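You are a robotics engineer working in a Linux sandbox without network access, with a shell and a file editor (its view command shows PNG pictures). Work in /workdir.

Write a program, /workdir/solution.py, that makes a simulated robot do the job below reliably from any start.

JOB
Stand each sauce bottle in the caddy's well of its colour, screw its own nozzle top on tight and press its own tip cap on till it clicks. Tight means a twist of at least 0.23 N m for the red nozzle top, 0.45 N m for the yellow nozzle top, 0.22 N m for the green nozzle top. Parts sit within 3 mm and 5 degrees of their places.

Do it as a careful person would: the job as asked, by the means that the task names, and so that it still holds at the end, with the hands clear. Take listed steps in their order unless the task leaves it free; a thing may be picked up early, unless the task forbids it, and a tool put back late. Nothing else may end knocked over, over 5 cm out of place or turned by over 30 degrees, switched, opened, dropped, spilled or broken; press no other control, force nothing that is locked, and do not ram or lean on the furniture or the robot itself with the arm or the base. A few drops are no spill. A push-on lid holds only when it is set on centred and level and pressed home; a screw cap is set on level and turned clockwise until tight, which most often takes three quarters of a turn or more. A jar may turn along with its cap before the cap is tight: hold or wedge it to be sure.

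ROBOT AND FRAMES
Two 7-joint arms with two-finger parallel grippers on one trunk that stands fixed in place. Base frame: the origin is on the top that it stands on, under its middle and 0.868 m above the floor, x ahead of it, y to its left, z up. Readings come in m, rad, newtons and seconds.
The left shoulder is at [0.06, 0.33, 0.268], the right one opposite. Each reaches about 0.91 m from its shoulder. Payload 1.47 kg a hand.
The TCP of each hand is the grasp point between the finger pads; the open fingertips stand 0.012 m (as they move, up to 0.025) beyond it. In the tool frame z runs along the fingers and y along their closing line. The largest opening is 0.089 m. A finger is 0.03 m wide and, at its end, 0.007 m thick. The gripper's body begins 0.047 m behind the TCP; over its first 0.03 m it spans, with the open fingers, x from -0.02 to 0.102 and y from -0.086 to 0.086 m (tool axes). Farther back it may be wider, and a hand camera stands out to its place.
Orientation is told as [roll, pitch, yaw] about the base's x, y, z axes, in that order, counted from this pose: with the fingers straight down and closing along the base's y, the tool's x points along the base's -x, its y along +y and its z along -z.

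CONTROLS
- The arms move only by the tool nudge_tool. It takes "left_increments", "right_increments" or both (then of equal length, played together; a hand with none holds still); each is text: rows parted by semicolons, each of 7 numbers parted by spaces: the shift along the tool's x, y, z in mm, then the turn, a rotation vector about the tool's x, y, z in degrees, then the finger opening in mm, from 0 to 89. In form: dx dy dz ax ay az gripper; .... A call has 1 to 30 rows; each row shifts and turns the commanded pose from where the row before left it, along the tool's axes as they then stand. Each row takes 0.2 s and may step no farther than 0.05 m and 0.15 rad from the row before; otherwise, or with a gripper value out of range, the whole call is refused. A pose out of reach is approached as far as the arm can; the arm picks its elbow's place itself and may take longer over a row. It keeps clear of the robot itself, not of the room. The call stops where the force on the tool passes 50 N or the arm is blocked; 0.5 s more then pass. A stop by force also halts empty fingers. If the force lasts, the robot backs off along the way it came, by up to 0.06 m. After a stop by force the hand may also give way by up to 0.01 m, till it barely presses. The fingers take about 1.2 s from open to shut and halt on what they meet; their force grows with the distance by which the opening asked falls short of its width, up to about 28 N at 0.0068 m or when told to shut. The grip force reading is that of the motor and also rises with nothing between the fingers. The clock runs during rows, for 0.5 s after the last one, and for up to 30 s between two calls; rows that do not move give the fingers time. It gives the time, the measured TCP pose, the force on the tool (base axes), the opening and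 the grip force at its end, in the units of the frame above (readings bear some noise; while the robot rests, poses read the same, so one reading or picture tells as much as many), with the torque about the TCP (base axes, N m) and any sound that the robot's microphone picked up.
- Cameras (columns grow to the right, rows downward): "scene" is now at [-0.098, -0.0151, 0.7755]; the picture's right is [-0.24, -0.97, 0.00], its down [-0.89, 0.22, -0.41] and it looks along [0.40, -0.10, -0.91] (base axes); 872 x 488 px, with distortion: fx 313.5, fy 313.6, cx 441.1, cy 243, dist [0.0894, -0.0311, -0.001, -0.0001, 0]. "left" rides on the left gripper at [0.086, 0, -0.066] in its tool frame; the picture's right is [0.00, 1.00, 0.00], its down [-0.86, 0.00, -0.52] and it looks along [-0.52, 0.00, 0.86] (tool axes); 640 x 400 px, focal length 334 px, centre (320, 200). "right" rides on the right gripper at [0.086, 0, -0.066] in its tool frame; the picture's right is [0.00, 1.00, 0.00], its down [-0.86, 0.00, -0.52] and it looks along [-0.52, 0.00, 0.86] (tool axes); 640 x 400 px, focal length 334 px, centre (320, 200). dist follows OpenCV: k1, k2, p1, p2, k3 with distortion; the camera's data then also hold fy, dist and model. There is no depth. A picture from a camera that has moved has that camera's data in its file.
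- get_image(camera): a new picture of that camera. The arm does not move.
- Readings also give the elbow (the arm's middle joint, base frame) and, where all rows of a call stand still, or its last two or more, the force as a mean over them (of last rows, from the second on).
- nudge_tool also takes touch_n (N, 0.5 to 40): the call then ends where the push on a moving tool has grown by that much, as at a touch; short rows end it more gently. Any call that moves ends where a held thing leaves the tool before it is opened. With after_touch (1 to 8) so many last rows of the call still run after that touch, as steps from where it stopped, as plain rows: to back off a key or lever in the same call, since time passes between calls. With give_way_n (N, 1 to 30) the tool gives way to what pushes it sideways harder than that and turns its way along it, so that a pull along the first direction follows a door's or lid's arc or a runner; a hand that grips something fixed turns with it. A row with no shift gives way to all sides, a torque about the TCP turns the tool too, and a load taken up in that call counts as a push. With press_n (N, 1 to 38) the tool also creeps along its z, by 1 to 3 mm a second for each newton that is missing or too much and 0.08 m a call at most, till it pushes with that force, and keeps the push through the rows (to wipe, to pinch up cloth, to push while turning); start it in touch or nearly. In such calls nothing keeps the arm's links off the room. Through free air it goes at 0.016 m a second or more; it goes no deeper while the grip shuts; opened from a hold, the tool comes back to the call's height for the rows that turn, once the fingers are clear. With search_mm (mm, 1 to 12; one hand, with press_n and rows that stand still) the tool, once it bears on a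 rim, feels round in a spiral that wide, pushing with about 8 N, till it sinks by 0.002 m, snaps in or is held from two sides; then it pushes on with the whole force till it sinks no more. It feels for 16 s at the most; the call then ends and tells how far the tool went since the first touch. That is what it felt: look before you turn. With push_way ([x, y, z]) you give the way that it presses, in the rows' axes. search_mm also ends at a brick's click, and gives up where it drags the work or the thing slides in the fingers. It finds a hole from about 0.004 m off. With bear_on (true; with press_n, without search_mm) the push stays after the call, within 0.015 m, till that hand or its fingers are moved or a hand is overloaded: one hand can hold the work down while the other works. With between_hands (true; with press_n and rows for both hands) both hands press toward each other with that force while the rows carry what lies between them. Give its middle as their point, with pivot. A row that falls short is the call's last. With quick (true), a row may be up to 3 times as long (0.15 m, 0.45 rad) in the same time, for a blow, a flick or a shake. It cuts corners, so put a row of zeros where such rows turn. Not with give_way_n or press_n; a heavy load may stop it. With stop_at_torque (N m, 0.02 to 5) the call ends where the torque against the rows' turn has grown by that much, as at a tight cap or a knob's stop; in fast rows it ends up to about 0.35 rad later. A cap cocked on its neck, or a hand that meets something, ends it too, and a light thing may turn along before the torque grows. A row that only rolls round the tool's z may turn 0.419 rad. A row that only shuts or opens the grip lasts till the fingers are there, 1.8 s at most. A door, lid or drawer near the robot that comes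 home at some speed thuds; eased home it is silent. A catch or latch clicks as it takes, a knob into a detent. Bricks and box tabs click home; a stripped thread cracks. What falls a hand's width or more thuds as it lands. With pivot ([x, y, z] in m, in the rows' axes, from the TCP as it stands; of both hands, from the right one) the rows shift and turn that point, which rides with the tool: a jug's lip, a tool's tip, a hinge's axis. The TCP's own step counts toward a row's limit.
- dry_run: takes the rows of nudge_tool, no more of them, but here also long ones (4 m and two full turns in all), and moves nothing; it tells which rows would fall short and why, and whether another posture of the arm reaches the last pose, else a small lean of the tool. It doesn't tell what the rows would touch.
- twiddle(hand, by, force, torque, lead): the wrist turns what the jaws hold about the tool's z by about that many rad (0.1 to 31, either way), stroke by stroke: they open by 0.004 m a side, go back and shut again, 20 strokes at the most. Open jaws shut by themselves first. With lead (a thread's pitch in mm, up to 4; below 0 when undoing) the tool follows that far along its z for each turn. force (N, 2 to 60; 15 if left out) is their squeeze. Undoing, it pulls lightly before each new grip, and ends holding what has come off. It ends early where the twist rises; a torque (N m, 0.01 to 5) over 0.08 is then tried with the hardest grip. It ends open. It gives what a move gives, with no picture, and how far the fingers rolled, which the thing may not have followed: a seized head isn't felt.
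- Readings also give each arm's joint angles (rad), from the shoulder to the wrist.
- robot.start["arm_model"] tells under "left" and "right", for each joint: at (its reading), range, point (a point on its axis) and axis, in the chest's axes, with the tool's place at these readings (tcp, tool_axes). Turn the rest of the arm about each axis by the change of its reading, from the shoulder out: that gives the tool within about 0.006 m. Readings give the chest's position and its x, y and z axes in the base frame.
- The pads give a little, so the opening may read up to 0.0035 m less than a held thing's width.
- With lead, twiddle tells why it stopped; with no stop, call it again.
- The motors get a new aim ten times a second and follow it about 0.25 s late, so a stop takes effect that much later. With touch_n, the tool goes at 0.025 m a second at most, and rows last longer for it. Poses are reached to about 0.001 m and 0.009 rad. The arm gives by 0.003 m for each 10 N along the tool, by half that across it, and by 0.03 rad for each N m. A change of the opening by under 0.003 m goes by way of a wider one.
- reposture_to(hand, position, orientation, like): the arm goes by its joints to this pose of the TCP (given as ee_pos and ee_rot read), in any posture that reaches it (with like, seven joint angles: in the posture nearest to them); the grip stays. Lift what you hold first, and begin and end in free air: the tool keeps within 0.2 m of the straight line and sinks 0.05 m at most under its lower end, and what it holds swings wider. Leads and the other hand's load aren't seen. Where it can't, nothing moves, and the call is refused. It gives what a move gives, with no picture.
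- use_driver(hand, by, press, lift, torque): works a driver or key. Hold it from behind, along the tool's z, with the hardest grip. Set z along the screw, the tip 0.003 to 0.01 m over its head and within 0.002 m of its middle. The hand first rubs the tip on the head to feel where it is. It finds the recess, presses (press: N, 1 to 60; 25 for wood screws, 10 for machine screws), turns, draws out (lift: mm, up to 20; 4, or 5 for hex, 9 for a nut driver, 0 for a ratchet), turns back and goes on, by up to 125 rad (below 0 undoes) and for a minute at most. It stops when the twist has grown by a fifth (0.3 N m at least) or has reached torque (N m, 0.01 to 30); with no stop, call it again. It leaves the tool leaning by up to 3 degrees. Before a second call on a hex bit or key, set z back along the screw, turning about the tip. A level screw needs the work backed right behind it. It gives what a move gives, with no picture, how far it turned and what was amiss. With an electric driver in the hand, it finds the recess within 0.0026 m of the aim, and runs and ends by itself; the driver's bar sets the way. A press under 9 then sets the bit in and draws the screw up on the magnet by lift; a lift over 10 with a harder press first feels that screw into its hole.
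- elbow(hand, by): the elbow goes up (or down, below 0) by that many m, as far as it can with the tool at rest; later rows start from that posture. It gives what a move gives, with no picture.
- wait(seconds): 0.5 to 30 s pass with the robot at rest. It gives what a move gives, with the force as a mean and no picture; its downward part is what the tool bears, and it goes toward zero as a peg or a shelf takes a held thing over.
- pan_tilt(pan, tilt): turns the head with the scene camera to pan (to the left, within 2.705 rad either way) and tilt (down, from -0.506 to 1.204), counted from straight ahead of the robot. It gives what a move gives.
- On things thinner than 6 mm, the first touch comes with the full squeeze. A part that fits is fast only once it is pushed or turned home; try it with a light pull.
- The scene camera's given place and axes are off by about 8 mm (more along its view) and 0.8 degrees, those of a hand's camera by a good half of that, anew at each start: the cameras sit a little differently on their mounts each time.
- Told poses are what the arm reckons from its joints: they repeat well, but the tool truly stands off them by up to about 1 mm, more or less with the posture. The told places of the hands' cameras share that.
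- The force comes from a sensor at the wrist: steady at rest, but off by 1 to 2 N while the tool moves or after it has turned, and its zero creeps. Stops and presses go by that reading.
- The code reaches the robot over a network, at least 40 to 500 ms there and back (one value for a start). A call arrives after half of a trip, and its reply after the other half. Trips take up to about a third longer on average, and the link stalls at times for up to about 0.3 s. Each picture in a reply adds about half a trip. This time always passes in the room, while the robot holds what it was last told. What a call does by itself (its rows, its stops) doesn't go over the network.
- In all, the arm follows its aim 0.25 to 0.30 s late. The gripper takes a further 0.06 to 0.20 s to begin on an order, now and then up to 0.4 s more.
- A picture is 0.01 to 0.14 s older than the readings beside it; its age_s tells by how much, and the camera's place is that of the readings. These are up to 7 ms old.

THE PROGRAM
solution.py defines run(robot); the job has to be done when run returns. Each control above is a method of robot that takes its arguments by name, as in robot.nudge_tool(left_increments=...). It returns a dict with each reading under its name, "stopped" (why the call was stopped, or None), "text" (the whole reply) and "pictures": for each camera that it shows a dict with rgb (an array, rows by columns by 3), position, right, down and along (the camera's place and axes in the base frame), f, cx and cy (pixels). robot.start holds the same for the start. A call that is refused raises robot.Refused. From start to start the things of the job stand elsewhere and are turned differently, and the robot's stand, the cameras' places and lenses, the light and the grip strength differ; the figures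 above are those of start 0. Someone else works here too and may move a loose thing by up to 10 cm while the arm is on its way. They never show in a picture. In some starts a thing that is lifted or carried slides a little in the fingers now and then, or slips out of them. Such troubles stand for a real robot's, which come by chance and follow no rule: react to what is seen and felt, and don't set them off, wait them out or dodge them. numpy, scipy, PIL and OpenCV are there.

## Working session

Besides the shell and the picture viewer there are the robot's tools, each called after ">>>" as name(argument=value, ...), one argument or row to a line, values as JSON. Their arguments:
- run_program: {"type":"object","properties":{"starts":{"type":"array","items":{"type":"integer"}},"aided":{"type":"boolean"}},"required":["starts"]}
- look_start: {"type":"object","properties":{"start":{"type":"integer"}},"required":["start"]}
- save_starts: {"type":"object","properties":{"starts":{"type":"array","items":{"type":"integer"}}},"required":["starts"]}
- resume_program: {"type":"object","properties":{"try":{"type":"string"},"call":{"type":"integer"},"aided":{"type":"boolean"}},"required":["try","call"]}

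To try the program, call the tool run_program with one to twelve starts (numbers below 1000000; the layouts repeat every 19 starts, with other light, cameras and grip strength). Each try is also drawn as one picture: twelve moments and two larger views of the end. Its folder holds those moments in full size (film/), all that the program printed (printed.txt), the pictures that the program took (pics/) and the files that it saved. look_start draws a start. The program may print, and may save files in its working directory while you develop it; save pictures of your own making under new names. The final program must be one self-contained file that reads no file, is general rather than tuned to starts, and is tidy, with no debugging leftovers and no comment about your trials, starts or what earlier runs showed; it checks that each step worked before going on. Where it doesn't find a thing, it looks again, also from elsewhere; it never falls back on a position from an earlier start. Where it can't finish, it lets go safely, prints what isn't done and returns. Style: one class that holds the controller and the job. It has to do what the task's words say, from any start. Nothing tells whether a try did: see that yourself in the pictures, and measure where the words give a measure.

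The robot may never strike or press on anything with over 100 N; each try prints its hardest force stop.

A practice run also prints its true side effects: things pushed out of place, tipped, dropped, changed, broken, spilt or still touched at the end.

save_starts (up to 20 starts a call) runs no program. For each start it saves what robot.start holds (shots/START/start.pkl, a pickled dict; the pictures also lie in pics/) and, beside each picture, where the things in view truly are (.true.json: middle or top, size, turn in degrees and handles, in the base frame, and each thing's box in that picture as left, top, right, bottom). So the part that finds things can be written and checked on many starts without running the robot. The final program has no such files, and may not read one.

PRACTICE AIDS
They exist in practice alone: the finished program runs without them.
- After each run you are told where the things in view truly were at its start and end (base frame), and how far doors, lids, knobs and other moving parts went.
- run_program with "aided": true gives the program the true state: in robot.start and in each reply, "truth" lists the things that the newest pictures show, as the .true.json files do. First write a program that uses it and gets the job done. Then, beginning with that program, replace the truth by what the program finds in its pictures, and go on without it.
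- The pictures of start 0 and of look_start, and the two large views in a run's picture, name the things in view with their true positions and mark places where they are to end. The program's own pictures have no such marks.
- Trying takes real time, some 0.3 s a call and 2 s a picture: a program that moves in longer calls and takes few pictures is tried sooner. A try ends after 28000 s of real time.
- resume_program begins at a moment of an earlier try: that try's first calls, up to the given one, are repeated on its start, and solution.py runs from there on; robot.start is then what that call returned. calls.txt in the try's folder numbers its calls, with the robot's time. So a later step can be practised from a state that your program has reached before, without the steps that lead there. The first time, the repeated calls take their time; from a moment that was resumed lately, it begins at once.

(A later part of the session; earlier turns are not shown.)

```bash
cd /workdir; sed -n 420,860p src/job.py
```

```text
        if open_between(start, goal):
            return [goal]
        return (way_through(scattered(0.6)) or way_through(np.array(self.trail[hand][-10:]))
                or way_through(scattered(1.2)))

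    # ---------------------------------------------------------------- moves

    def command(self, control, **arguments):
        """Calls a control, keeps its readings, and returns why it stopped early, if it did."""
        self.now = getattr(self.robot, control)(**arguments)
        sounds = self.now["text"].partition("heard:")[2]
        self.clicked |= "snap" in sounds or "click" in sounds
        stopped = self.now["stopped"]
        for hand, load in self.load.items():
            if load and self.width(hand) < load.width - 0.004:
                self.heed_slip(hand)
        return stopped

    def heed_slip(self, hand):
        """The fingers have closed farther: their load is gone, or it now hangs by a narrower place."""
        load = self.load[hand]
        self.now = self.robot.wait(seconds=1)
        if self.width(hand) < 0.003:
            self.load[hand] = None
            self.lose(load.part, self.tool(hand)[:3, 3])
            raise RuntimeError(f"the {self.name(load.part)} slipped out")
        load.foot = load.foot - self.tool(hand)[2, :3] * self.shapes[load.part.kind].height / 2
        load.width, load.firm = self.width(hand), False
        raise RuntimeError(f"the {self.name(load.part)} slid in the fingers")

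    @staticmethod
    def row(step, opening):
        values = np.r_[np.multiply(step[:3], 1000), np.degrees(step[3:]), 1000 * opening]
        return " ".join(f"{value:.3f}" for value in values)

    def nudge(self, hand, steps, **options):
        """Plays steps. Each is a shift (m) and a turn (rad) in the tool frame, or just a new opening."""
        rows = []
        for step in steps:
            if np.isscalar(step):
                self.opening[hand], step = step, np.zeros(6)
            rows.append(self.row(step, self.opening[hand]))
        for first in range(0, len(rows), 30):
            stopped = self.command("nudge_tool", **{hand + "_increments": "; ".join(rows[first:first + 30])}, **options)
            if stopped:
                return stopped
        return None

    def grip(self, hand, opening):
        if opening != self.opening[hand]:
            self.nudge(hand, [opening])

    def glide(self, hand, goal, step=0.03, touch=None):
        """Goes straight to a pose. With `touch` (N) it ends at a touch, and tells whether it did."""
        here = self.tool(hand)
        shift = (goal[:3, 3] - here[:3, 3]) @ here[:3, :3]
        turn = Rotation.from_matrix(here[:3, :3].T @ goal[:3, :3]).as_rotvec()
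        count = int(max(length(shift) / step, length(turn) / 0.13)) + 1
        steps = [np.r_[shift @ spin(turn * i / count), turn] / count for i in range(count)]
        if touch:
            return bool(self.nudge(hand, steps, touch_n=touch))
        stopped = self.nudge(hand, steps + [np.zeros(6)])
        if stopped:
            raise RuntimeError(stopped)
        return False

    def shift(self, hand, by, **options):
        return self.glide(hand, shifted(self.tool(hand), by), **options)

    def settle(self, hand, goal):
        """Goes to a pose and corrects until the foot of the load, or else the TCP, is exactly in place."""
        point = self.load[hand].foot[None] if self.load[hand] else np.zeros((1, 3))

        def error():
            return (moved(goal, point) - moved(self.tool(hand), point))[0]

        if length(error()) > 0.002 or np.abs(goal - self.tool(hand)).max() > 0.015:
            self.glide(hand, goal)
        for _ in range(3):
            if length(error() * (1, 1, 0.5)) > 0.0008:
                self.shift(hand, 0.7 * error())
        if length(error()) > 0.0025:
            raise RuntimeError("the arm fell short of its aim")

    def approach(self, hand, goal, step=0.005):
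        """Feels its way to a pose and settles there."""
        if self.glide(hand, goal, step, touch=5) and length(self.tool(hand)[:3, 3] - goal[:3, 3]) > 0.004:
            raise RuntimeError(f"the {hand} hand met something on its way down")
        self.settle(hand, goal)

    def rise(self, hand, level=TRANSIT_HEIGHT + 0.02):
        """Lifts the hand straight up until it and its load are above the level."""
        gripper = self.hand_balls(self.width(hand), self.load[hand])
        for _ in range(3):
            goal = self.hovering(self.tool(hand), gripper, level)
            if goal[2, 3] - self.tool(hand)[2, 3] < 0.008:
                return
            self.glide(hand, goal)
        if self.hovering(self.tool(hand), gripper, TRANSIT_HEIGHT)[2, 3] > self.tool(hand)[2, 3]:
            self.reposture(hand, self.trail[hand][-1])

    def reposture(self, hand, goal, splits=3):
        """Goes straight to a posture by the joints; a step that is refused is done in halves."""
        tool = self.tool_at(hand, goal)[0]
        angles = Rotation.from_matrix(tool[:3, :3] @ DOWNWARD).as_euler("xyz")
        try:
            stopped = self.command("reposture_to", hand=hand, position=tool[:3, 3].tolist(),
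                                   orientation=angles.tolist(), like=goal.tolist())
        except self.robot.Refused:
            if not splits:
                raise
            for q in ((self.joints(hand) + goal) / 2, goal):
                self.reposture(hand, q, splits - 1)
        else:
            if stopped:
                raise RuntimeError(stopped)

    def travel(self, hand, goal):
        """Takes the arm to a posture, above everything on the table."""
        self.rise(hand)
        route = self.route(hand, goal)
        if route is None:
            raise RuntimeError(f"no free way for the {hand} arm")
        for stop in route:
            start = self.joints(hand)
            count = int((np.abs(stop - start) / (1.2, 0.8, 1.2, 1, 1.2, 1.2, 2.5)).max()) + 1
            for q in np.linspace(start, stop, count + 1)[1:]:
                self.reposture(hand, q)
            self.trail[hand].append(stop)

    def in_reach(self, hand, way):
        """Asks the robot whether it can follow a way down from where it hovers, and back."""
        here = self.tool(hand)
        down, turn = np.r_[(way.goal[:3, 3] - here[:3, 3]) @ here[:3, :3], 0, 0, 0], way.swing * np.eye(6)[5]
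        rows = "; ".join(self.row(step, way.opening) for step in (down, turn, -turn, -down))
        return "fall short" not in self.robot.dry_run(**{hand + "_increments": rows})["text"]

    def hover(self, hand, ways):
        """Goes to the upper end of the best of the ways down that can be followed, and returns that way."""
        load, failure, tried = self.load[hand], "there is no room for the hand", []
        for way in ways:
            if len(tried) < 5 and all(np.abs(way.q - q).max() > 0.5 for q in tried):
                tried.append(way.q)
                try:
                    if np.abs(way.q - self.joints(hand)).max() > 0.02:
                        self.travel(hand, way.q)
                    if self.in_reach(hand, way):
                        return way
                except self.failures as trouble:
                    if self.load[hand] is not load:
                        raise
                    failure = str(trouble)
        raise RuntimeError(failure)

    def park(self, hand):
        """Takes an empty hand up and out to its own side."""
        arm = self.arms[hand]
        azimuth = 1.1 * arm.side
        goal = pose(arm.shoulder + (0.4 * np.cos(azimuth), 0.4 * np.sin(azimuth), 0.08), facing(azimuth + np.pi))
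        if length(goal[:3, 3] - self.tool(hand)[:3, 3]) > 0.05:
            seed = np.array([[azimuth * arm.axes[0, 2], -0.2, 0, 2.1, 0, 1.2, 0]])
            self.travel(hand, self.solve(hand, goal[None], seed, 30)[0][0])

    # ---------------------------------------------------------------- pictures

    def snap(self, camera):
        self.command("wait", seconds=0.5)
        return self.digest(camera, self.robot.get_image(camera=camera)["pictures"][camera])

    def digest(self, camera, picture):
        """Turns a picture into a view: its camera, its colour masks and their edges."""
        lens = np.array([[picture["f"], 0, picture["cx"] - 0.5],
                         [0, picture.get("fy", picture["f"]), picture["cy"] - 0.5], [0, 0, 1]])
        image = picture["rgb"].astype(np.float32) / 255
        if "dist" in picture:
            image = cv2.undistort(image, lens, np.array(picture["dist"], float))
        image = cv2.GaussianBlur(image, (0, 0), 0.7)
        for tolerance in (0.3, 0.12):  # white balance on what is nearly grey
            pixels = image[::4, ::4].reshape(-1, 3)
            value = pixels.max(1)
            grey = pixels[(np.ptp(pixels, axis=1) < tolerance * value) & (value > 0.25) & (value < 0.95)]
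            if len(grey) > 200:
                image = image / np.median(grey / grey.mean(1, keepdims=True), 0)
        hue, saturation, value = cv2.split(cv2.cvtColor(image, cv2.COLOR_RGB2HSV))
        hue = np.where(hue > 270, hue - 360, hue)
        axes = Rotation.from_matrix(np.c_[picture["right"], picture["down"], picture["along"]]).as_matrix()
        view = Record(camera=camera, lens=lens, told=pose(picture["position"], axes), size=hue.shape,
                      masks={}, edges={}, edge_distance={}, brightness=value, grain=self.grain(image),
                      wood=((hue > 22) & (hue < 39) & (saturation > 0.25) & (saturation < 0.6)).astype(np.uint8))
        for colour, (low, high, least, weights) in COLOURS.items():
            mask = ((hue > low) & (hue < high) & (saturation > least) & (saturation * value > 0.05)).astype(np.uint8)
            edges = self.edges(mask, image @ np.float32(weights))
            blank = np.ones(view.size, np.uint8)
            blank[tuple(np.rint(edges[:, ::-1]).astype(int).T)] = 0
            view.masks[colour], view.edges[colour] = mask, edges
            view.edge_distance[colour] = cv2.distanceTransform(blank, cv2.DIST_L2, 3)
        return view

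    @staticmethod
    def grain(image):
        """Two maps that tell for each pixel how clear an edge lies there and, as twice its angle, which way."""
        down, right = np.gradient(cv2.GaussianBlur(np.sqrt(image), (0, 0), 0.6), axis=(0, 1))
        parts = np.array([right ** 2 - down ** 2, 2 * right * down]).sum(3)
        strength = np.sqrt(np.hypot(*parts))
        peak = cv2.dilate(strength, np.ones((5, 5))) + 1e-6
        return parts / peak / (peak + FAINT_EDGE)

    @staticmethod
    def edges(mask, strength):
        """The mask's outline to a fraction of a pixel: where the colour's strength is halfway down."""
        contours = [c[:, 0] for c in cv2.findContours(mask, cv2.RETR_LIST, cv2.CHAIN_APPROX_NONE)[0] if len(c) > 10]
        points = np.vstack(contours + [np.zeros((0, 2), int)])
        points = points[((points > 3) & (points < np.subtract(mask.shape[::-1], 4))).all(1)]
        slopes = np.dstack(np.gradient(cv2.GaussianBlur(mask.astype(np.float32), (0, 0), 1.5))[::-1])
        outward = -slopes[points[:, 1], points[:, 0]]
        outward /= length(outward)[:, None] + 1e-9
        samples = points[:, None] + np.arange(-2.75, 3.5, 0.5)[:, None] * outward[:, None]
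        profiles = map_coordinates(strength, [samples[..., 1], samples[..., 0]], order=1)
        inside, outside = profiles[:, :3].max(1), profiles[:, -3:].min(1)
        shares = (profiles - outside[:, None]) / np.maximum(inside - outside, 1e-3)[:, None]
        offsets = shares.clip(0, 1).sum(1) / 2 - 3
        return (points + offsets[:, None] * outward)[(inside - outside > 0.04) & (np.abs(offsets) < 2.5)]

    def eye(self, view):
        return view.told @ self.mounts.get(view.camera, np.eye(4))

    def project(self, view, points):
        """Pixels of points, and whether each lies in the picture."""
        eye = self.eye(view)
        local = (points - eye[:3, 3]) @ eye[:3, :3] @ view.lens.T
        pixels = local[..., :2] / np.maximum(local[..., 2:], 0.01)
        inside = ((pixels > 4) & (pixels < np.subtract(view.size[::-1], 5))).all(-1)
        return pixels, inside & (local[..., 2] > 0.01)

    def rays(self, view, pixels, eye=None):
        eye = self.eye(view) if eye is None else eye
        rays = np.c_[pixels, np.ones(len(pixels))] @ np.linalg.inv(view.lens).T @ eye[:3, :3].T
        return eye[:3, 3], rays / length(rays)[:, None]

    def on_level(self, view, pixels, height, eye=None):
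        """Where pixels lie on a level plane."""
        origin, rays = self.rays(view, pixels, eye)
        return origin + rays * ((height - origin[2]) / np.minimum(rays[:, 2:], -1e-3))

    def overhead(self, view, mask, height):
        """A mask as a map of a level plane, as far as the view of it is steep."""
        cells = np.dstack(np.indices(MAP_SIZE)) * MAP_CELL + MAP_CORNER
        pixels, inside = self.project(view, np.dstack([cells, np.full(MAP_SIZE, height)]))
        steep = length(cells - view.told[:2, 3]) < 1.3 * (view.told[2, 3] - height)
        return cv2.remap(mask.astype(np.float32), pixels.astype(np.float32), None, cv2.INTER_LINEAR) * (inside & steep)

    def uncertainty(self, view, point):
        """How far off a place that is taken from this view may be."""
        distance = length(point - view.told[:3, 3])
        if view.camera in self.mounts:
            return 0.006 * distance ** 2 / max(view.told[2, 3] - point[2], 0.05)
        return 0.008 + 0.016 * distance if view.camera == "scene" else 0.005 + 0.012 * distance

    # ---------------------------------------------------------------- finding the parts

    @staticmethod
    def model_shape(kind):
        """A part's sizes, and a table of signed distances from it by radius and height."""
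        outline = np.array(OUTLINES[kind]) / 1000
        radius, height = outline.max(0)
        polygon = np.float32(np.vstack([outline, outline[::-1] * (-1, 1)]) * 1000)
        table = [[-cv2.pointPolygonTest(polygon, (1000 * r, 1000 * h), True) / 1000
                  for h in np.arange(-SHAPE_MARGIN, height + SHAPE_MARGIN, SHAPE_CELL)]
                 for r in np.arange(0, radius + SHAPE_MARGIN, SHAPE_CELL)]
        return Record(outline=outline, rims=outline[list(RIMS[kind])], radius=radius, height=height,
                      table=np.array(table))

    @staticmethod
    def surface_distance(shape, radii, heights):
        cells = np.array([radii, heights + SHAPE_MARGIN]) / SHAPE_CELL
        return map_coordinates(shape.table, cells, order=1, mode="nearest")

    def circles(self, part):
        """Points round the part at each corner of its outline."""
        across = np.linalg.svd(part.axis[None])[2][1:]
        outline = self.shapes[part.kind].outline
        ring = np.c_[np.cos(YAWS), np.sin(YAWS)] @ across
        return part.foot + outline[:, 1, None, None] * part.axis + outline[:, 0, None, None] * ring

    def silhouette(self, view, parts):
        mask = np.zeros(view.size, np.uint8)
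        for part in parts:
            pixels = self.project(view, self.circles(part))[0].clip(-3000, 3000)
            for pair in zip(pixels, pixels[1:]):
                cv2.fillConvexPoly(mask, cv2.convexHull(np.int32(16 * np.vstack(pair))), 1, shift=4)
        return mask

    def in_view(self, view, part):
        return self.project(view, self.circles(part))[1].mean()

    def should_show(self, view, part):
        """Whether a part lies in the picture with nothing standing before it."""
        line_of_sight = np.linspace(self.middle(part), view.told[:3, 3], 60)
        return self.in_view(view, part) > 0.6 and self.distance_to_things(line_of_sight, [part]).min() > 0.004

    def agreement(self, view, parts):
        """From 0 to 1, how well the picture bears out these parts of one colour, as far as it takes them in."""
        mask, colour = self.silhouette(view, parts), parts[0].colour
        outline = (mask - cv2.erode(mask, np.ones((3, 3))))[5:-5, 5:-5] > 0
        if outline.sum() < 12:
            return 0.0
        along_edges = (view.edge_distance[colour][5:-5, 5:-5][outline] < 2.2).mean()
        filled = (cv2.dilate(view.masks[colour], np.ones((3, 3)))[mask > 0]).mean()
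        return min(along_edges, filled / 0.9)

    def misses(self, part, origin, rays):
        """The angle by which each ray passes the part; negative where it cuts through it."""
        shape = self.shapes[part.kind]
        depths = rays @ (self.middle(part) - origin)
        span = shape.height / 2 + shape.radius
        for _ in range(3):
            tried = depths[:, None] + np.linspace(-span, span, 21)
            offsets = origin - part.foot + tried[..., None] * rays[:, None]
            along = offsets @ part.axis
            across = np.sqrt(np.maximum((offsets ** 2).sum(2) - along ** 2, 0))
            gaps = self.surface_distance(shape, across, along)
            depths = tried[np.arange(len(rays)), gaps.argmin(1)]
            span /= 10
        return gaps.min(1) / np.maximum(depths, 0.02)

    def fit(self, parts, views, motions):
        """Copies of parts of one colour, moved so that their joint outline lies on the edges in the views.
        Each motion is a shift and a turn about the foot, of the size to expect, for all parts or for each."""
        motions = np.broadcast_to(np.reshape(motions, (len(motions), -1, 6)), (len(motions), len(parts), 6))

        def displaced(x):
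            return [Record(kind=part.kind, colour=part.colour, foot=part.foot + shift, axis=spin(turn) @ part.axis)
                    for part, (shift, turn) in zip(parts, np.tensordot(x, motions, 1).reshape(-1, 2, 3))]

        def offsets(some, view, pixels):
            origin, rays = self.rays(view, pixels)
            return view.lens[0, 0] * np.min([self.misses(part, origin, rays) for part in some], 0) + EDGE_LOSS

        chosen, widest = [], 3.0
        for view in views:
            gate = 3 + view.lens[0, 0] * length(motions[..., :3]).max() / length(parts[-1].foot - view.told[:3, 3])
            mask, pixels = self.silhouette(view, parts), view.edges[parts[0].colour]
            apart = cv2.distanceTransform(mask, cv2.DIST_L2, 3) + cv2.distanceTransform(1 - mask, cv2.DIST_L2, 3)
            pixels = pixels[apart[tuple(np.rint(pixels[:, ::-1]).astype(int).T)] < 1.5 * gate]
            if len(pixels) >= 10:
                chosen.append((view, pixels[::1 + len(pixels) // 250]))
                widest = max(widest, gate)
        if not chosen:
            return displaced(np.zeros(len(motions)))
        return displaced(adjust(lambda x: np.hstack([offsets(displaced(x), *pair) for pair in chosen]),
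                                np.ones(len(motions)), np.r_[np.geomspace(widest, 1, 7), 1, 1]))

    def guesses(self, view, part, blob):
        """The likeliest ways for the part to rest on the table and make this blob. Once lost, it may have fallen."""
        shape, pixels = self.shapes[part.kind], np.argwhere(blob)[:, ::-1]
        centre, guesses = pixels.mean(0, keepdims=True), []
        tilts = [] if part.lost_at is None else FALLEN_TILTS[part.kind]
        for axis in [UP] + [facing(yaw, tilt) @ -UP for tilt in tilts for yaw in YAWS[::2]]:
            middle = 0.4 * shape.height * axis
            height = middle[2] - (shape.outline @ (-length(axis[:2]), axis[2])).min()
            height += self.ground(self.on_level(view, centre, height + BOARD_HEIGHT / 2)[0])
            guess = Record(kind=part.kind, colour=part.colour, axis=axis,
                           foot=self.on_level(view, centre, height)[0] - middle)
            if min(length(guess.foot - arm.shoulder) for arm in self.arms.values()) > 0.9:
                break
            for _ in range(2):
                drawn = np.argwhere(self.silhouette(view, [guess]))[:, ::-1]
                if not 0.45 < len(pixels) / (len(drawn) + 1) < 1.6:
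                    break
                guess.foot = guess.foot + np.subtract(*self.on_level(view, np.vstack([centre, drawn.mean(0)]), height))
            else:
                if self.caddy_distance(guess.foot + middle) > 0:
                    guesses.append(guess)
        return sorted(guesses, key=lambda guess: -self.overlap(view, guess, blob))[:4]

    def overlap(self, view, part, blob):
        drawn = self.silhouette(view, [part]) > 0
        return (drawn & blob).sum() / (drawn | blob).sum()

    def mistaken(self, view, guess):
        """Whether a guess lies on a larger part of its colour, of which only a bit may be in sight."""
        larger = [part for part in self.parts.values() if part.colour == guess.colour and part.foot is not None
                  and self.shapes[part.kind].radius > self.shapes[guess.kind].radius]
        drawn = self.silhouette(view, [guess]) > 0
        return (cv2.dilate(self.silhouette(view, larger), np.ones((5, 5)))[drawn] > 0).sum() > 0.8 * drawn.sum()

    def refine(self, view, guess):
        """Fits a part that rests on the table to a view, and scores the result."""
        turn = 0.15 * UP * (abs(guess.axis[2]) < 0.9)
        middle = guess.axis * self.shapes[guess.kind].height / 2
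        guess = self.fit([guess], [view], np.vstack([0.005 * np.eye(6)[:2], np.r_[np.cross(middle, turn), turn]]))[0]
        guess.score = self.agreement(view, [guess]) * min(1, self.in_view(view, guess) / 0.7)
        guess.score *= not self.mistaken(view, guess)
        return guess

    def hollow(self, view, cap):
        """Whether the upper end of a standing cap shows its hole."""
        upper = cap.foot + self.shapes["cap"].height * UP * (cap.axis[2] > 0)
        pixels = self.project(view, upper + np.multiply.outer((0.002, 0.0068), facing(YAWS)[:, :, 0]))[0]
        inner, outer = map_coordinates(view.brightness, [pixels[..., 1], pixels[..., 0]], order=1).mean(1)
        return inner < 0.75 * outer

    def sight(self, view, part):
        """Looks for a loose part in a view and takes its place from there where that is the better one.
        Tells whether it was seen."""
        seen = []
        if part.foot is not None and self.in_view(view, part) > 0.3:
            seen = [guess for guess in [self.refine(view, part)] if guess.score > 0.5]
        if not seen or seen[0].score < 0.75 or (part.lost_at is not None and not part.sure):
            _, labels, sizes, _ = cv2.connectedComponentsWithStats(view.masks[part.colour])
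            for label in 1 + np.flatnonzero(sizes[1:, cv2.CC_STAT_AREA] > 20):
                for guess in self.guesses(view, part, labels == label):
                    guess = self.refine(view, guess)
                    guess.score = min(guess.score, self.overlap(view, guess, labels == label) + 0.15)
                    if guess.score > 0.8 and (part.foot is None or length(guess.foot - part.foot) < 0.2
                                              or (not part.sure and guess.score > part.score)):
                        seen.append(guess)
        if not seen:
            return False
        earlier = part.view
        found = max(seen, key=lambda guess: guess.score + (0.3 * self.agreement(earlier, [guess]) if earlier else 0))
        error = self.uncertainty(view, found.foot) / found.score ** 2
        if part.kind == "cap" and part.lost_at is not None:  # its outline does not tell one end from the other
            way_up = part.axis
            if abs(found.axis[2]) > 0.9 and length(found.foot - view.told[:3, 3]) < 0.4:
                way_up = -UP if self.hollow(view, found) else UP
            if found.axis @ way_up < -0.3:
                found.foot, found.axis = found.foot + self.shapes["cap"].height * found.axis, -found.axis
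        part.sure = (part.foot is not None and length(found.foot - part.foot) < 2 * (error + part.error)
                     and found.axis @ part.axis > 0.97)
        if not part.sure or error < 1.3 * part.error:
            part.foot, part.axis, part.error, part.score, part.view = found.foot, found.axis, error, found.score, view
        return True

    @staticmethod
    def lose(part, place):
        part.stage, part.foot, part.lost_at, part.sure, part.view = "loose", None, place, False, None

    def notice(self, view):
        """Takes from a view what it shows of the wells, the board and the loose parts; returns those parts."""
        if self.main not in self.mounts:
```

```bash
cd /workdir; sed -n 1030,1400p src/job.py
```

```text
            for part, seen in zip(stack, fitted):
                part.foot = seen.foot - UP * (fitted[0].foot[2] - SEAT["bottle"])

    # ---------------------------------------------------------------- looking round

    def view_from(self, hand, goals):
        """A view from the best of these tool poses."""
        self.park(HANDS[hand == "left"])
        self.hover(hand, self.descents(hand, goals, self.width(hand)))
        return self.snap(hand)

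    def look_at(self, point):
        """Looks at a place on the table from above, with the hand turned another way than it is now."""
        distances = {hand: length(arm.shoulder - point) - 0.3 * (hand == self.main) for hand, arm in self.arms.items()}
        for hand in sorted(HANDS, key=distances.get):
            rotations = facing(heading(self.tool(hand)) + self.random.uniform(1.3, 2 * np.pi - 1.3, 8))
            goals = pose(point * (1, 1, 0) + 0.25 * UP + 0.06 * rotations[:, :, 0], rotations)
            try:
                self.notice(self.view_from(hand, goals))
                return
            except self.failures:
                continue

    def search(self, done):
        """Looks over the table from one place after another until `done` says so."""
        if not done():
            self.notice(self.snap("scene"))
        for turn in (np.pi, np.pi / 2, -np.pi / 2):
            for angle, reach in STATIONS:
                for hand in (self.main, self.helper):
                    if done():
                        return True
                    arm = self.arms[hand]
                    azimuth = angle * arm.side
                    position = arm.shoulder + (reach * np.cos(azimuth), reach * np.sin(azimuth), 0.03)
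                    try:
                        self.notice(self.view_from(hand, pose(position, facing(azimuth + turn + 0.3 * FAN))))
                    except self.failures:
                        continue
        return done()

    def find(self, part):
        """Looks for a loose part until two views agree on it: first where it was, then all over the table."""
        for attempt in range(8):
            if part.sure:
                return
            if part.foot is None and (part.lost_at is None or attempt >= 3):
                if not self.search(lambda: part.foot is not None):
                    break
            self.look_at(part.lost_at if part.foot is None else part.foot)
            if attempt % 3 == 2 and part.foot is not None and not part.sure:
                self.lose(part, part.foot)
        if not part.sure:
            raise LookupError(f"the {self.name(part)} was not found")

    def survey(self):
        """Finds the caddy, calibrates the main hand's camera on its rings, and finds the parts."""
        for camera, picture in self.robot.start["pictures"].items():
            self.notice(self.digest(camera, picture))
        if not self.search(lambda: len(self.wells) == len(COLOURS)):
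            raise RuntimeError("the caddy was not found")
        middle = np.mean(list(self.wells.values()), 0)
        self.main, self.helper = sorted(HANDS, key=lambda hand: length(self.arms[hand].shoulder[:2] - middle))
        outward = bearing(middle - self.arms[self.main].shoulder[:2])
        views = []
        for turn, height in ((-2.1, 0.3), (-0.7, 0.23), (0.7, 0.23), (2.1, 0.3)):
            yaw = outward + np.pi + turn
            position = np.r_[middle + 0.04 * facing(yaw)[:2, 0], height]
            views.append(self.view_from(self.main, pose(position, facing(yaw + 0.2 * FAN))))
            self.notice(views[-1])
        self.calibrate(views)
        for view in views:
            self.notice(view)
        self.search(lambda: all(part.foot is not None for part in self.parts.values()))
        for part in self.parts.values():
            if part.foot is not None and part.error > 0.01:
                self.look_at(part.foot)

    # ---------------------------------------------------------------- picking and placing

    @staticmethod
    def name(part):
        return f"{part.colour} {NAMES[part.kind]}"

    def room_for(self, part):
        """The opening with which the fingers go round a part."""
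        return 2 * self.shapes[part.kind].radius + 0.02

    def grasps(self, part, rough=False):
        """Tool poses that pinch a part across its axis, with the fingertips clear of the table.
        Rough grasps, good enough to get it out of a corner, may also be askew or off its middle."""
        upright, shape = abs(part.axis[2]) > 0.9, self.shapes[part.kind]
        yaws = YAWS if upright else bearing(part.axis) + np.array([0, np.pi])
        pinches, offsets, leans = (PINCH if part.axis[2] > 0.9 else FALLEN_PINCH)[part.kind], 0, LEANS
        if rough and part.kind == "bottle" and not upright:
            yaws, pinches = np.add.outer(yaws, (-0.25, 0, 0.25)), np.linspace(0.02, 0.13, 5)
        elif rough:
            yaws, offsets, leans = bearing(part.axis) + YAWS, (-0.01, 0, 0.01), LEANS[:2] + LEANS[4::2]
        yaws, leans, pinches, offsets = (grid.ravel() for grid in np.meshgrid(yaws, leans, pinches, offsets))
        rotations, tip = facing(yaws, leans), fingertip(2 * shape.radius)
        across = np.cross(rotations[:, :, 1], UP)
        for arm in self.arms.values():  # close by an arm's base, a small part is taken with the pads' inner edge
            outward = (part.foot - arm.shoulder) * (1, 1, 0)
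            if part.kind != "bottle" and length(outward) < 0.15 and not rough:
                offsets = 0.007 * np.sign(across @ outward)
        pads = part.foot + pinches[:, None] * part.axis + offsets[:, None] * across
        positions = pads - rotations[:, :, 2] * (tip - 0.014)
        lowest = positions[:, 2] + rotations[:, 2, 2] * tip - 0.015 * np.abs(rotations[:, 2, 0])
        return pose(positions + np.maximum(self.ground(part.foot) + 0.003 - lowest, 0)[:, None] * UP, rotations)

    @staticmethod
    def standable(kind, lean):
        low, high, tilt = STANDING[kind]
        return low - tilt <= lean <= high + tilt

    @staticmethod
    def mountable(kind, lean):
        """Whether a part that is upright at this lean of the hand can be put in its place from that grasp."""
        return STANDING[kind][0] <= lean <= STANDING[kind][1] if kind == "bottle" else abs(lean) < 0.1

    def ways_to(self, hand, part, purpose, skip=()):
        """Ways to a grasp of a part, the best first. From the most exacting to the least, the purpose is
        to "mount" it, to "stand" it up, to "move" it as it lies, or to "free" it from a corner."""
        suits = {"mount": self.mountable, "stand": self.standable}.get(purpose)

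        def lean(goal):
            return pitch((part.axis if suits else UP) @ goal[:3, :3])

        def skew(goal):
            return abs(part.axis @ goal[:3, 1])

        goals = [goal for goal in self.grasps(part, rough=purpose == "free")
                 if not suits or suits(part.kind, lean(goal))]
        level = max(TRANSIT_HEIGHT, self.circles(part)[..., 2].max()) + 0.02
        ways = (self.descents(hand, goals, self.room_for(part), level, [part, *skip])
                or self.descents(hand, [goal for goal in goals if skew(goal) < 0.01],
                                 self.room_for(part) - 0.01, level, [part, *skip]))
        return sorted(ways, key=lambda way: way.cost + 1.5 * abs(lean(way.goal)) + 2 * skew(way.goal))

    def handy(self, part, purpose):
        """Whether the main hand has an easy way to a part, with some to spare."""
        return any(way.effort < EASY - 0.3 for way in self.ways_to(self.main, part, purpose))

    def placings(self, hand, foot, yaws=YAWS):
        """Tool poses that stand the load upright with its foot at a place."""
        load = self.load[hand]
        rotations = facing(yaws, pitch(load.axis))
        return pose(foot - rotations @ load.foot, rotations)

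    def restings(self, hand, spot, righted, yaws=YAWS):
        """Tool poses that put the load on the table: as it lay before, or righted as far as the hand can lean."""
        load = self.load[hand]
        low, high, _ = STANDING[load.part.kind]
        halfway = (low + high) / 2
        lean = np.clip(wrapped(pitch(load.axis) - halfway) + halfway, low, high) if righted else load.lean
        points = self.circles(self.carried(hand, np.eye(4))).reshape(-1, 3)
        gripper, upward = self.hand_balls(self.width(hand)), facing(0, lean)[2]
        lowest = min((points @ upward).min(), (gripper[:, :3] @ upward - gripper[:, 3]).min() - 0.001)
        rotations = facing(yaws, lean)
        return pose((spot - rotations @ points.mean(0)) * (1, 1, 0) - lowest * UP, rotations)

    def carried(self, hand, tool):
        """The load as it lies when the tool is at this pose."""
        load = self.load[hand]
        return Record(kind=load.part.kind, foot=moved(tool, load.foot[None])[0], axis=tool[:3, :3] @ load.axis)

    def seize(self, hand, part, goal, firmly=True):
        """Goes down round a part, shuts the fingers and lifts it. Tells whether it was there as expected."""
        opening = self.opening[hand]
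        try:
            self.approach(hand, goal)
            self.grip(hand, 0)
        except RuntimeError as trouble:
            print(f"Trouble: {trouble}.")
        width, tool = self.width(hand), self.tool(hand)
        if self.opening[hand] or width < 0.005 or (firmly and not self.grips(hand, part)):
            self.grip(hand, opening)
            self.lose(part, part.foot)
            return False
        foot, axis = np.array([part.foot - tool[:3, 3], part.axis]) @ tool[:3, :3] * (1, not firmly, 1)
        self.load[hand] = Record(part=part, foot=foot, axis=axis, width=width, firm=firmly, lean=pitch(tool[2, :3]))
        part.stage, part.foot = "held", None
        self.rise(hand)
        return True

    def grips(self, hand, part):
        """Whether the shut fingers stand as far apart as a part is wide."""
        return abs(self.width(hand) - 2 * self.shapes[part.kind].radius + 0.001) < 0.004

    def pick(self, hand, part, way, firmly):
        """Takes a loose part, if it is still where the way down leads. Tells whether it did."""
        planned, axis = part.foot, part.axis
        gripper = self.hand_balls(way.opening)
        self.grip(hand, way.opening)
        above = self.hovering(way.goal, gripper, self.circles(part)[..., 2].max() + 0.012)
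        for stop in (None, above) if way.hover[2, 3] - above[2, 3] > 0.04 else (above,):
            if stop is not None:
                self.glide(hand, shifted(stop, part.foot - planned))
            view = self.snap(hand)
            if not any(part is seen for seen in self.notice(view)) and self.should_show(view, part):
                self.lose(part, part.foot)
            if part.foot is None or length(part.foot - planned) > 0.012 or part.axis @ axis < 0.99:
                return False
            goal = shifted(way.goal, part.foot - planned)
            line = np.linspace(self.tool(hand), goal, 6)
            postures = self.solve(hand, line, np.linspace(self.joints(hand), way.low_q, 6), 8)[0]
            if self.clearance(hand, postures, gripper, skip=[part]).min() < -0.002:
                return False
        if length(shifted(above, part.foot - planned)[:2, 3] - self.tool(hand)[:2, 3]) > 0.002:
            self.glide(hand, shifted(above, part.foot - planned))
        return self.seize(hand, part, goal, firmly)

    def take(self, part, hands, purpose, limit=np.inf):
        """Picks a loose part up with the first of the hands that has a way to it; returns that hand or None.
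        When that fails more than once, the best ways are passed over."""
        for attempt in range(6):
            self.find(part)
            for hand in hands:
                self.park(HANDS[hand == "left"])
                self.rise(hand)
                ways = [way for way in self.ways_to(hand, part, purpose) if way.effort < limit]
                try:
                    way = self.hover(hand, ways[max(attempt - 1, 0) * len(ways) // 10:])
                    break
                except self.failures:
                    continue
            else:
                return None
            if self.pick(hand, part, way, firmly=purpose != "free"):
                return hand
        raise RuntimeError(f"the {self.name(part)} could not be picked up")

    def grope(self, part):
        """Feels for a lost part in its own place, into which it may have fallen. Tells whether it got it there."""
        hand, stack = self.main, self.stack(part.colour)
        part.foot, part.axis, part.error = self.place_for(part, PERCH[part.kind]), UP, 0.001
        try:
            self.park(self.helper)
            way = self.hover(hand, self.ways_to(hand, part, "mount", stack))
            self.grip(hand, way.opening)
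            return self.seize(hand, part, way.goal)
        except self.failures:
            part.foot = None
            return False

    def release(self, hand, stage):
        """Lets go of the load where it is and lifts the hand off it."""
        part, left = self.load[hand].part, self.carried(hand, self.tool(hand))
        self.load[hand] = None
        if stage != "loose":
            part.stage, part.foot, part.axis, part.error = stage, left.foot, UP, 0.001
        elif left.axis[2] > 0.995 and left.foot[2] < 0.004:
            part.stage, part.foot, part.axis, part.error, part.view = stage, left.foot * (1, 1, 0), UP, 0.003, None
        else:
            self.lose(part, left.foot)
            part.axis = left.axis
        self.grip(hand, self.room_for(part))
        self.rise(hand, 0.21)

    def open_spots(self, hand):
        """Open places on the table that are easy for the main hand and within reach of this one, the best first."""
        shoulder, wells = self.arms[self.main].shoulder, np.array(list(self.wells.values()))
        spots = np.dstack(np.meshgrid(np.arange(shoulder[0], wells[:, 0].max() + 0.03, 0.015),
                                      shoulder[1] + np.arange(-0.4, 0.55, 0.015), 0)).reshape(-1, 3)
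        spots = spots[length(spots[:, :2] - self.arms[hand].shoulder[:2]) < 0.6]
        room = [self.caddy_distance(spots) - 0.04, self.on_map(self.board_distance, spots) + 0.03,
                length(spots) - 0.1, length(spots[:, :2] - shoulder[:2]) - 0.18,
                length(spots[:, :2] - self.arms[self.helper].shoulder[:2]) - 0.18]
        for part in self.parts.values():
            if part.foot is not None:
                margin = {"bottle": 0.07, "top": 0.02, "cap": 0.01}[part.kind]
                room.append(cdist(spots[:, :2], self.circles(part).mean(1)[:, :2]).min(1) - margin)
        merit = np.minimum(np.min(room, 0), 0.08) - 0.03 * length(spots - self.tool(self.main)[:3, 3])
        if self.load[hand].part.kind == "bottle":
            merit -= 0.05 * (self.arms[self.helper].side * (spots[:, 1] - wells[:, 1].mean()) > 0)
        best = []
        for spot in spots[np.argsort(-merit)]:
            if len(best) < 10 and all(length(spot - other) > 0.06 for other in best):
                best.append(spot)
        return best

    def ways_to_rest(self, hand):
        """Yields open spots for the load, whether it is righted there, and the ways down to them. What cannot
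        be stood up from this grasp is best laid so that it can from the next; what stood on its head is tipped over."""
        load, spots = self.load[hand], self.open_spots(hand)
        lean, opening = pitch(load.axis), self.room_for(load.part)
        if load.firm and (self.standable(load.part.kind, lean) or np.cos(lean - load.lean) < -0.9):
            for spot in spots:
                yield spot, True, self.descents(hand, self.restings(hand, spot, True), opening)
        for choosy in (True, False):
            for spot in spots:
                goals = [goal for goal in self.restings(hand, spot, False, YAWS[::2])
                         if not choosy or self.handy(self.carried(hand, goal), "stand")]
                yield spot, False, self.descents(hand, goals, opening)

    def set_down(self, hand):
        """Puts the load on an open spot of the table."""
        load = self.load[hand]

        def taken(spot):
            return self.distance_to_things(spot) < self.shapes[load.part.kind].radius + 0.01

        self.rise(hand)
        for spot, righted, ways in self.ways_to_rest(hand):
            if not ways or taken(spot):
                continue
            self.hover(hand, ways)
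            view = self.snap(hand)
            if righted and load.part.kind != "cap":
                self.gauge(hand, view)
            self.notice(view)
            if taken(spot):
                continue
            goal = self.restings(hand, spot, righted, heading(self.tool(hand)))
            if load.firm:  # otherwise it may hang lower than thought
                self.glide(hand, shifted(goal, 0.025 * UP))
            if self.glide(hand, shifted(goal, -0.06 * UP), step=0.003, touch=3):
                self.release(hand, "loose")
                return
        raise RuntimeError(f"there is no place to set the {self.name(load.part)} down")

    def unload(self):
        for hand in HANDS:
            if self.load[hand]:
                self.set_down(hand)

    def move_aside(self, part, purpose):
        """Takes a loose part to an open spot with either hand. Tells whether one could get at it."""
        hand = self.take(part, (self.main, self.helper), purpose)
        if hand:
            self.set_down(hand)
        return bool(hand)

    def make_room(self, part, reachable):
        """Moves a loose neighbour aside that keeps a hand from a part, and tells whether it did.
        `reachable` says whether there would be a way if some parts were gone."""
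        near = [other for other in self.parts.values() if other is not part and other.stage == "loose"
                and other.foot is not None and length(other.foot - part.foot) < 0.35]
        if not near or not reachable(near):
            return False
        near.sort(key=lambda other: length(other.foot - part.foot))
        for other in near[::-1]:
            fewer = [neighbour for neighbour in near if neighbour is not other]
            if fewer and reachable(fewer):
                near = fewer
        return any(self.move_aside(other, "move") for other in near)

    def relay(self, part):
        """Puts a loose part where the main hand can take it from above; if it is hemmed in, a neighbour instead."""
        self.unload()
        for purpose in ("stand", "move", "free"):
            def reachable(skip):
                return any(self.ways_to(hand, part, purpose, skip) for hand in HANDS)

            if self.move_aside(part, purpose) or (purpose != "stand" and self.make_room(part, reachable)):
                return
        raise RuntimeError(f"neither hand can get at the {self.name(part)}")

    def awkward(self, order):
        """The first top or cap that will not be easy to take from above when its turn comes."""
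        feet = [(part, part.foot) for part in self.parts.values()]
        try:
            for part in (self.parts[kind, colour] for colour in order for kind in OUTLINES):
                if part.kind != "bottle" and part.foot is not None and not self.handy(part, "mount"):
                    return part
                part.foot = np.r_[self.wells[part.colour], SEAT[part.kind]]
            return None
        finally:
            for part, foot in feet:
                part.foot = foot
```

```bash
cd /workdir; sed -n 1400,1670p src/job.py
```

```text
    # ---------------------------------------------------------------- the steps of the job

    def fetch(self, part):
        """Gets a part into the main hand, in a grasp from which it can be mounted."""
        load = self.load[self.main]
        if load and load.part is part and load.firm and self.mountable(part.kind, pitch(load.axis)):
            return
        self.unload()
        try:
            self.find(part)
        except LookupError:
            if self.grope(part):
                return
            raise
        for attempt in range(7):
            if self.take(part, [self.main], "mount", np.inf if attempt or part.kind == "bottle" else EASY):
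                return
            self.relay(part)
        raise RuntimeError(f"the {self.name(part)} is hard to get at")

    def two_views(self, hand, place):
        """Two views of the place under the load: one from aside with the hand pointing down, one from where it is."""
        q, here, views = self.joints(hand), self.tool(hand), []
        position = np.r_[place[:2], here[2, 3]]
        if self.load[hand].part.kind == "bottle":  # it hides what lies ahead of the fingers
            rotations = facing(heading(here) + 0.8 * np.tile(FAN, 2))
            goals = pose(position + np.repeat([[-0.11], [0.11]], len(FAN), 0) * rotations[:, :, 1], rotations)
        else:
            goals = pose(position, facing(heading(here) + np.array([-1.6, -1.3, 1.3, 1.6])))
        try:
            views.append(self.view_from(hand, goals))
        except self.failures:
            if not self.load[hand]:
                raise
        self.travel(hand, q)
        return views + [self.snap(hand)]

    def line_up(self, part, height, swing=0.0):
        """Brings the held part over its place, measures both, and returns the tool pose
        that puts its foot there at the given height."""
        hand, colour = self.main, part.colour
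        level = 0.2 if part.kind == "bottle" else 0.22
        for _ in range(4):
            self.rise(hand)
            place = self.place_for(part, height)
            way = self.hover(hand, self.descents(hand, self.placings(hand, place), self.room_for(part), level,
                                                 self.stack(colour), swing=swing))
            views = self.two_views(hand, place)
            self.gauge(hand, views[-1])
            if not self.mountable(part.kind, pitch(self.load[hand].axis)):
                raise RuntimeError(f"the {self.name(part)} has turned in the fingers")
            self.measure(colour, views)
            goal = self.placings(hand, self.place_for(part, height), heading(way.goal))
            if length(goal[:2, 3] - way.goal[:2, 3]) < 0.01 and goal[:3, 2] @ way.goal[:3, 2] > 0.99:
                return goal
        raise RuntimeError(f"the {self.name(part)} could not be lined up")

    def feel(self, hand):
        """Presses the load lightly on what it has touched. Returns the level direction from its axis
        to that spot, or None if the load has slid past it."""
        def wrench():
            self.command("wait", seconds=0.5)
            return np.array([self.now[hand + "_force"], self.now[hand + "_ft_torque"]])

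        unloaded = wrench()
        self.shift(hand, -0.003 * UP)
        force, torque = wrench() - unloaded
        if force[2] < 1.5:
            return None
        torque -= np.cross(self.tool(hand)[:3, :3] @ self.load[hand].foot, force)
        self.shift(hand, 0.004 * UP)
        return np.cross(UP, torque) / max(length(torque[:2]), 1e-6)

    def insert(self, goal, depth):
        """Lowers the load through the last `depth` to a touch. If it lands on a rim instead, it is tried again
        a little to the side: away from the rim of a well, toward that of a neck or spout. Tells whether it went in."""
        hand = self.main
        aside = -0.002 if self.load[hand].part.kind == "bottle" else 0.0013
        self.approach(hand, shifted(goal, (depth + 0.012) * UP), step=0.01)
        for _ in range(6):
            self.shift(hand, (goal[2, 3] - 0.004 - self.tool(hand)[2, 3]) * UP, step=0.002, touch=3)
            landed = self.tool(hand)[:3, 3] - goal[:3, 3]
            if landed[2] < 0.5 * depth:
                return True
            side = self.feel(hand)
            if side is not None:
                self.settle(hand, shifted(goal, landed + aside * side + 0.005 * UP))
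        return False

    def stand_bottle(self, bottle):
        self.fetch(bottle)
        if not self.insert(self.line_up(bottle, SEAT["bottle"]), CADDY_HEIGHT - SEAT["bottle"]):
            raise RuntimeError(f"the {self.name(bottle)} did not go into its well")
        self.release(self.main, "home")
        bottle.foot[2] = SEAT["bottle"]

    def set_top(self, top):
        """Sets a top on its bottle's neck and starts the thread."""
        hand = self.main
        self.fetch(top)
        if not self.insert(self.line_up(top, PERCH["top"], swing=1.2), 0.007):
            raise RuntimeError(f"the {self.name(top)} did not go onto the neck")
        self.nudge(hand, [(0, 0, 0, 0, 0, 0.12)] * 10, press_n=7, stop_at_torque=0.15)
        self.shift(hand, 0.003 * UP)
        self.release(hand, "set")

    def ways_to_turn(self, colour, swing, helper_posture=None):
        """The main hand's ways down to a top that sits on its bottle, with room to turn it."""
        bottle, top = self.stack(colour)
        goals = pose(np.r_[bottle.foot[:2], top.foot[2] + 0.025], facing(YAWS))
        return self.descents(self.main, goals, TURN_OPENING, 0.23, [bottle, top], helper_posture, swing + 0.2)

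    def ways_to_hold(self, colour, skip=()):
        """A few of the helping hand's ways to the side of a bottle that leave the main hand room above it,
        the best first."""
        bottle, top = self.stack(colour)
        rotations = facing(*(grid.ravel() for grid in np.meshgrid(np.linspace(-np.pi, np.pi, 36, False), (1.48, 1.42))))
        goals = pose(np.r_[bottle.foot[:2], 0.104] - 0.008 * rotations[:, :, 2], rotations)
        holds, good = [], {}
        for hold in self.descents(self.helper, goals, HOLD_OPENING, 0.2, [bottle, top, *skip]):
            if len(holds) < 8 and all(np.abs(hold.low_q - other.low_q).max() > 0.25 for other in holds):
                holds.append(hold)
        choices = [(hold.cost - 1.5 * swing, index, swing) for index, hold in enumerate(holds) for swing in (1.5, 1.05)]
        for _, index, swing in sorted(choices):
            if len(good) < 3 and index not in good and self.ways_to_turn(colour, swing, holds[index].low_q):
                good[index] = holds[index]
        return list(good.values())

    def hold_bottle(self, colour):
        """Holds a bottle from the side with the helping hand; a neighbour that hems it in is moved first."""
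        helper, bottle = self.helper, self.stack(colour)[0]

        def easy(ways):
            return any(way.effort < EASY for way in ways)

        for _ in range(3):
            self.rise(self.main, 0.38)
            holds = self.ways_to_hold(colour)
            if easy(holds) or not self.make_room(bottle, lambda skip: easy(self.ways_to_hold(colour, skip))):
                break
        self.grip(helper, HOLD_OPENING)
        hold = self.hover(helper, holds)
        self.glide(helper, shifted(hold.goal, 0.012 * UP))
        self.approach(helper, hold.goal)
        self.grip(helper, 0)
        if not self.grips(helper, bottle):
            raise RuntimeError(f"the {self.name(bottle)} was not gripped")

    def twist(self, hand):
        return self.now[hand + "_ft_torque"][2]

    def tighten(self, top):
        """Screws a top down stroke by stroke, and then tight in small steps, while its bottle is held."""
        hand, colour = self.main, top.colour
        wanted = 1.4 * TIGHT[colour] + 0.05
        self.hold_bottle(colour)
        ways = [way for swing in (1.5, 1.15, 0.8) for way in self.ways_to_turn(colour, swing)]
        way = self.hover(hand, sorted(ways, key=lambda way: way.cost - 2.5 * way.swing))
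        swing = way.swing - 0.2
        self.grip(hand, TURN_OPENING)
        self.measure(colour, [self.snap(hand)])
        off_centre = np.r_[self.wells[colour] - self.stack(colour)[0].foot[:2], 0]
        if length(off_centre) > 0.0012:
            self.settle(self.helper, shifted(self.tool(self.helper), off_centre))
            self.measure(colour, [self.snap(hand)])
        start = pose(top.foot + 0.025 * UP, way.goal[:3, :3])
        self.glide(hand, shifted(start, 0.022 * UP))
        self.approach(hand, start)
        unloaded, snug = self.twist(hand), False
        self.grip(hand, 0)
        for _ in range(int(22 / swing)):
            if not self.grips(hand, top):
                raise RuntimeError(f"the {self.name(top)} was not gripped")

            def turned():
                return wrapped(bearing(start[:2, 0]) - bearing(self.tool(hand)[:2, 0]))

            if not snug:
                step = np.array([0, 0, THREAD_PITCH / (2 * np.pi), 0, 0, 1]) * TURN_STEP
                snug = bool(self.nudge(hand, [step] * round(swing / TURN_STEP), stop_at_torque=0.15))
            for _ in range(40 * snug):
                if self.twist(hand) - unloaded >= wanted or turned() > swing + 0.15:
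                    break
                self.nudge(hand, [(0, 0, 0, 0, 0, 0.035)])
            if self.twist(hand) - unloaded >= wanted:
                print(f"The {self.name(top)} took a twist of {self.twist(hand) - unloaded:.2f} N m.")
                return
            self.nudge(hand, [TURN_OPENING] + [(0, 0, 0, 0, 0, -turned() / 5)] * 5 + [0])
        raise RuntimeError(f"the {self.name(top)} does not get tight")

    def screw_top(self, top):
        if top.stage != "set":
            self.set_top(top)
        try:
            self.tighten(top)
            top.stage, top.foot[2] = "home", SEAT["top"]
        finally:
            self.grip(self.main, TURN_OPENING)
            self.rise(self.main, 0.38)
            self.grip(self.helper, HOLD_OPENING)
            self.rise(self.helper, 0.2)
            self.park(self.helper)

    def press_cap(self, cap):
        hand = self.main
        self.fetch(cap)
        goal = self.line_up(cap, SEAT["cap"])
        self.clicked = False
        if not self.insert(goal, 0.016):
            raise RuntimeError(f"the {self.name(cap)} did not go onto the spout")
        touched, unloaded, pushed = self.tool(hand)[:3, 3], self.now[hand + "_force"][2], 0
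        while not self.clicked and pushed < 0.016 and self.now[hand + "_force"][2] - unloaded < 21:
            self.shift(hand, (touched - self.tool(hand)[:3, 3]) * (0.6, 0.6, 0) - 0.0015 * UP)
            pushed += 0.0015
        self.shift(hand, 0.8 * pushed * UP)
        if not self.clicked:
            raise RuntimeError(f"the {self.name(cap)} did not click")
        self.release(hand, "home")
        cap.foot[2] = SEAT["cap"]

    def clear_hands(self):
        """Puts down what is carried, opens the hands and takes them out of the way."""
        self.unload()
        for hand in (self.main, self.helper):
            if self.opening[hand] == 0:
                self.grip(hand, min(self.width(hand) + 0.02, FULL_OPENING))
            self.park(hand)

    def persist(self, step, *arguments, tries=6):
        """Tries a step until it works, every other time with cleared hands; tells whether it did.
        A search that has failed all over the table is not repeated."""
        for attempt in range(tries):
            try:
                if attempt and attempt % 2 == 0:
                    self.clear_hands()
                step(*arguments)
                return True
            except Exception as trouble:
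                print(f"Trouble: {trouble}.")
                if type(trouble) is LookupError or self.now["t"] > PATIENCE:
                    break
        return False

    def mount(self, part):
        if part.stage != "home":
            {"bottle": self.stand_bottle, "top": self.screw_top, "cap": self.press_cap}[part.kind](part)

    def assemble(self, colour):
        for kind in OUTLINES:
            if not self.persist(self.mount, self.parts[kind, colour]):
                self.persist(self.clear_hands, tries=2)
                return

    def run(self):
        if self.persist(self.survey, tries=3):
            helper = self.arms[self.helper].shoulder[:2]
            order = sorted(COLOURS, key=lambda colour: -length(self.wells[colour] - helper))
            for _ in range(6):
                part = self.awkward(order)
                if part is None or not self.persist(self.relay, part, tries=2):
                    break
            for colour in 2 * order:
                self.assemble(colour)
        self.persist(self.clear_hands, tries=2)
        undone = [self.name(part) for part in self.parts.values() if part.stage != "home"]
        print("Not done: " + ", ".join(undone) + "." if undone else "All done.")


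def run(robot):
    SauceBottleJob(robot).run()
```

```bash
cd /workdir; cp src/job.py solution.py; python -c "import ast;ast.parse(open('solution.py').read())" && echo ok
```

```text
ok
```

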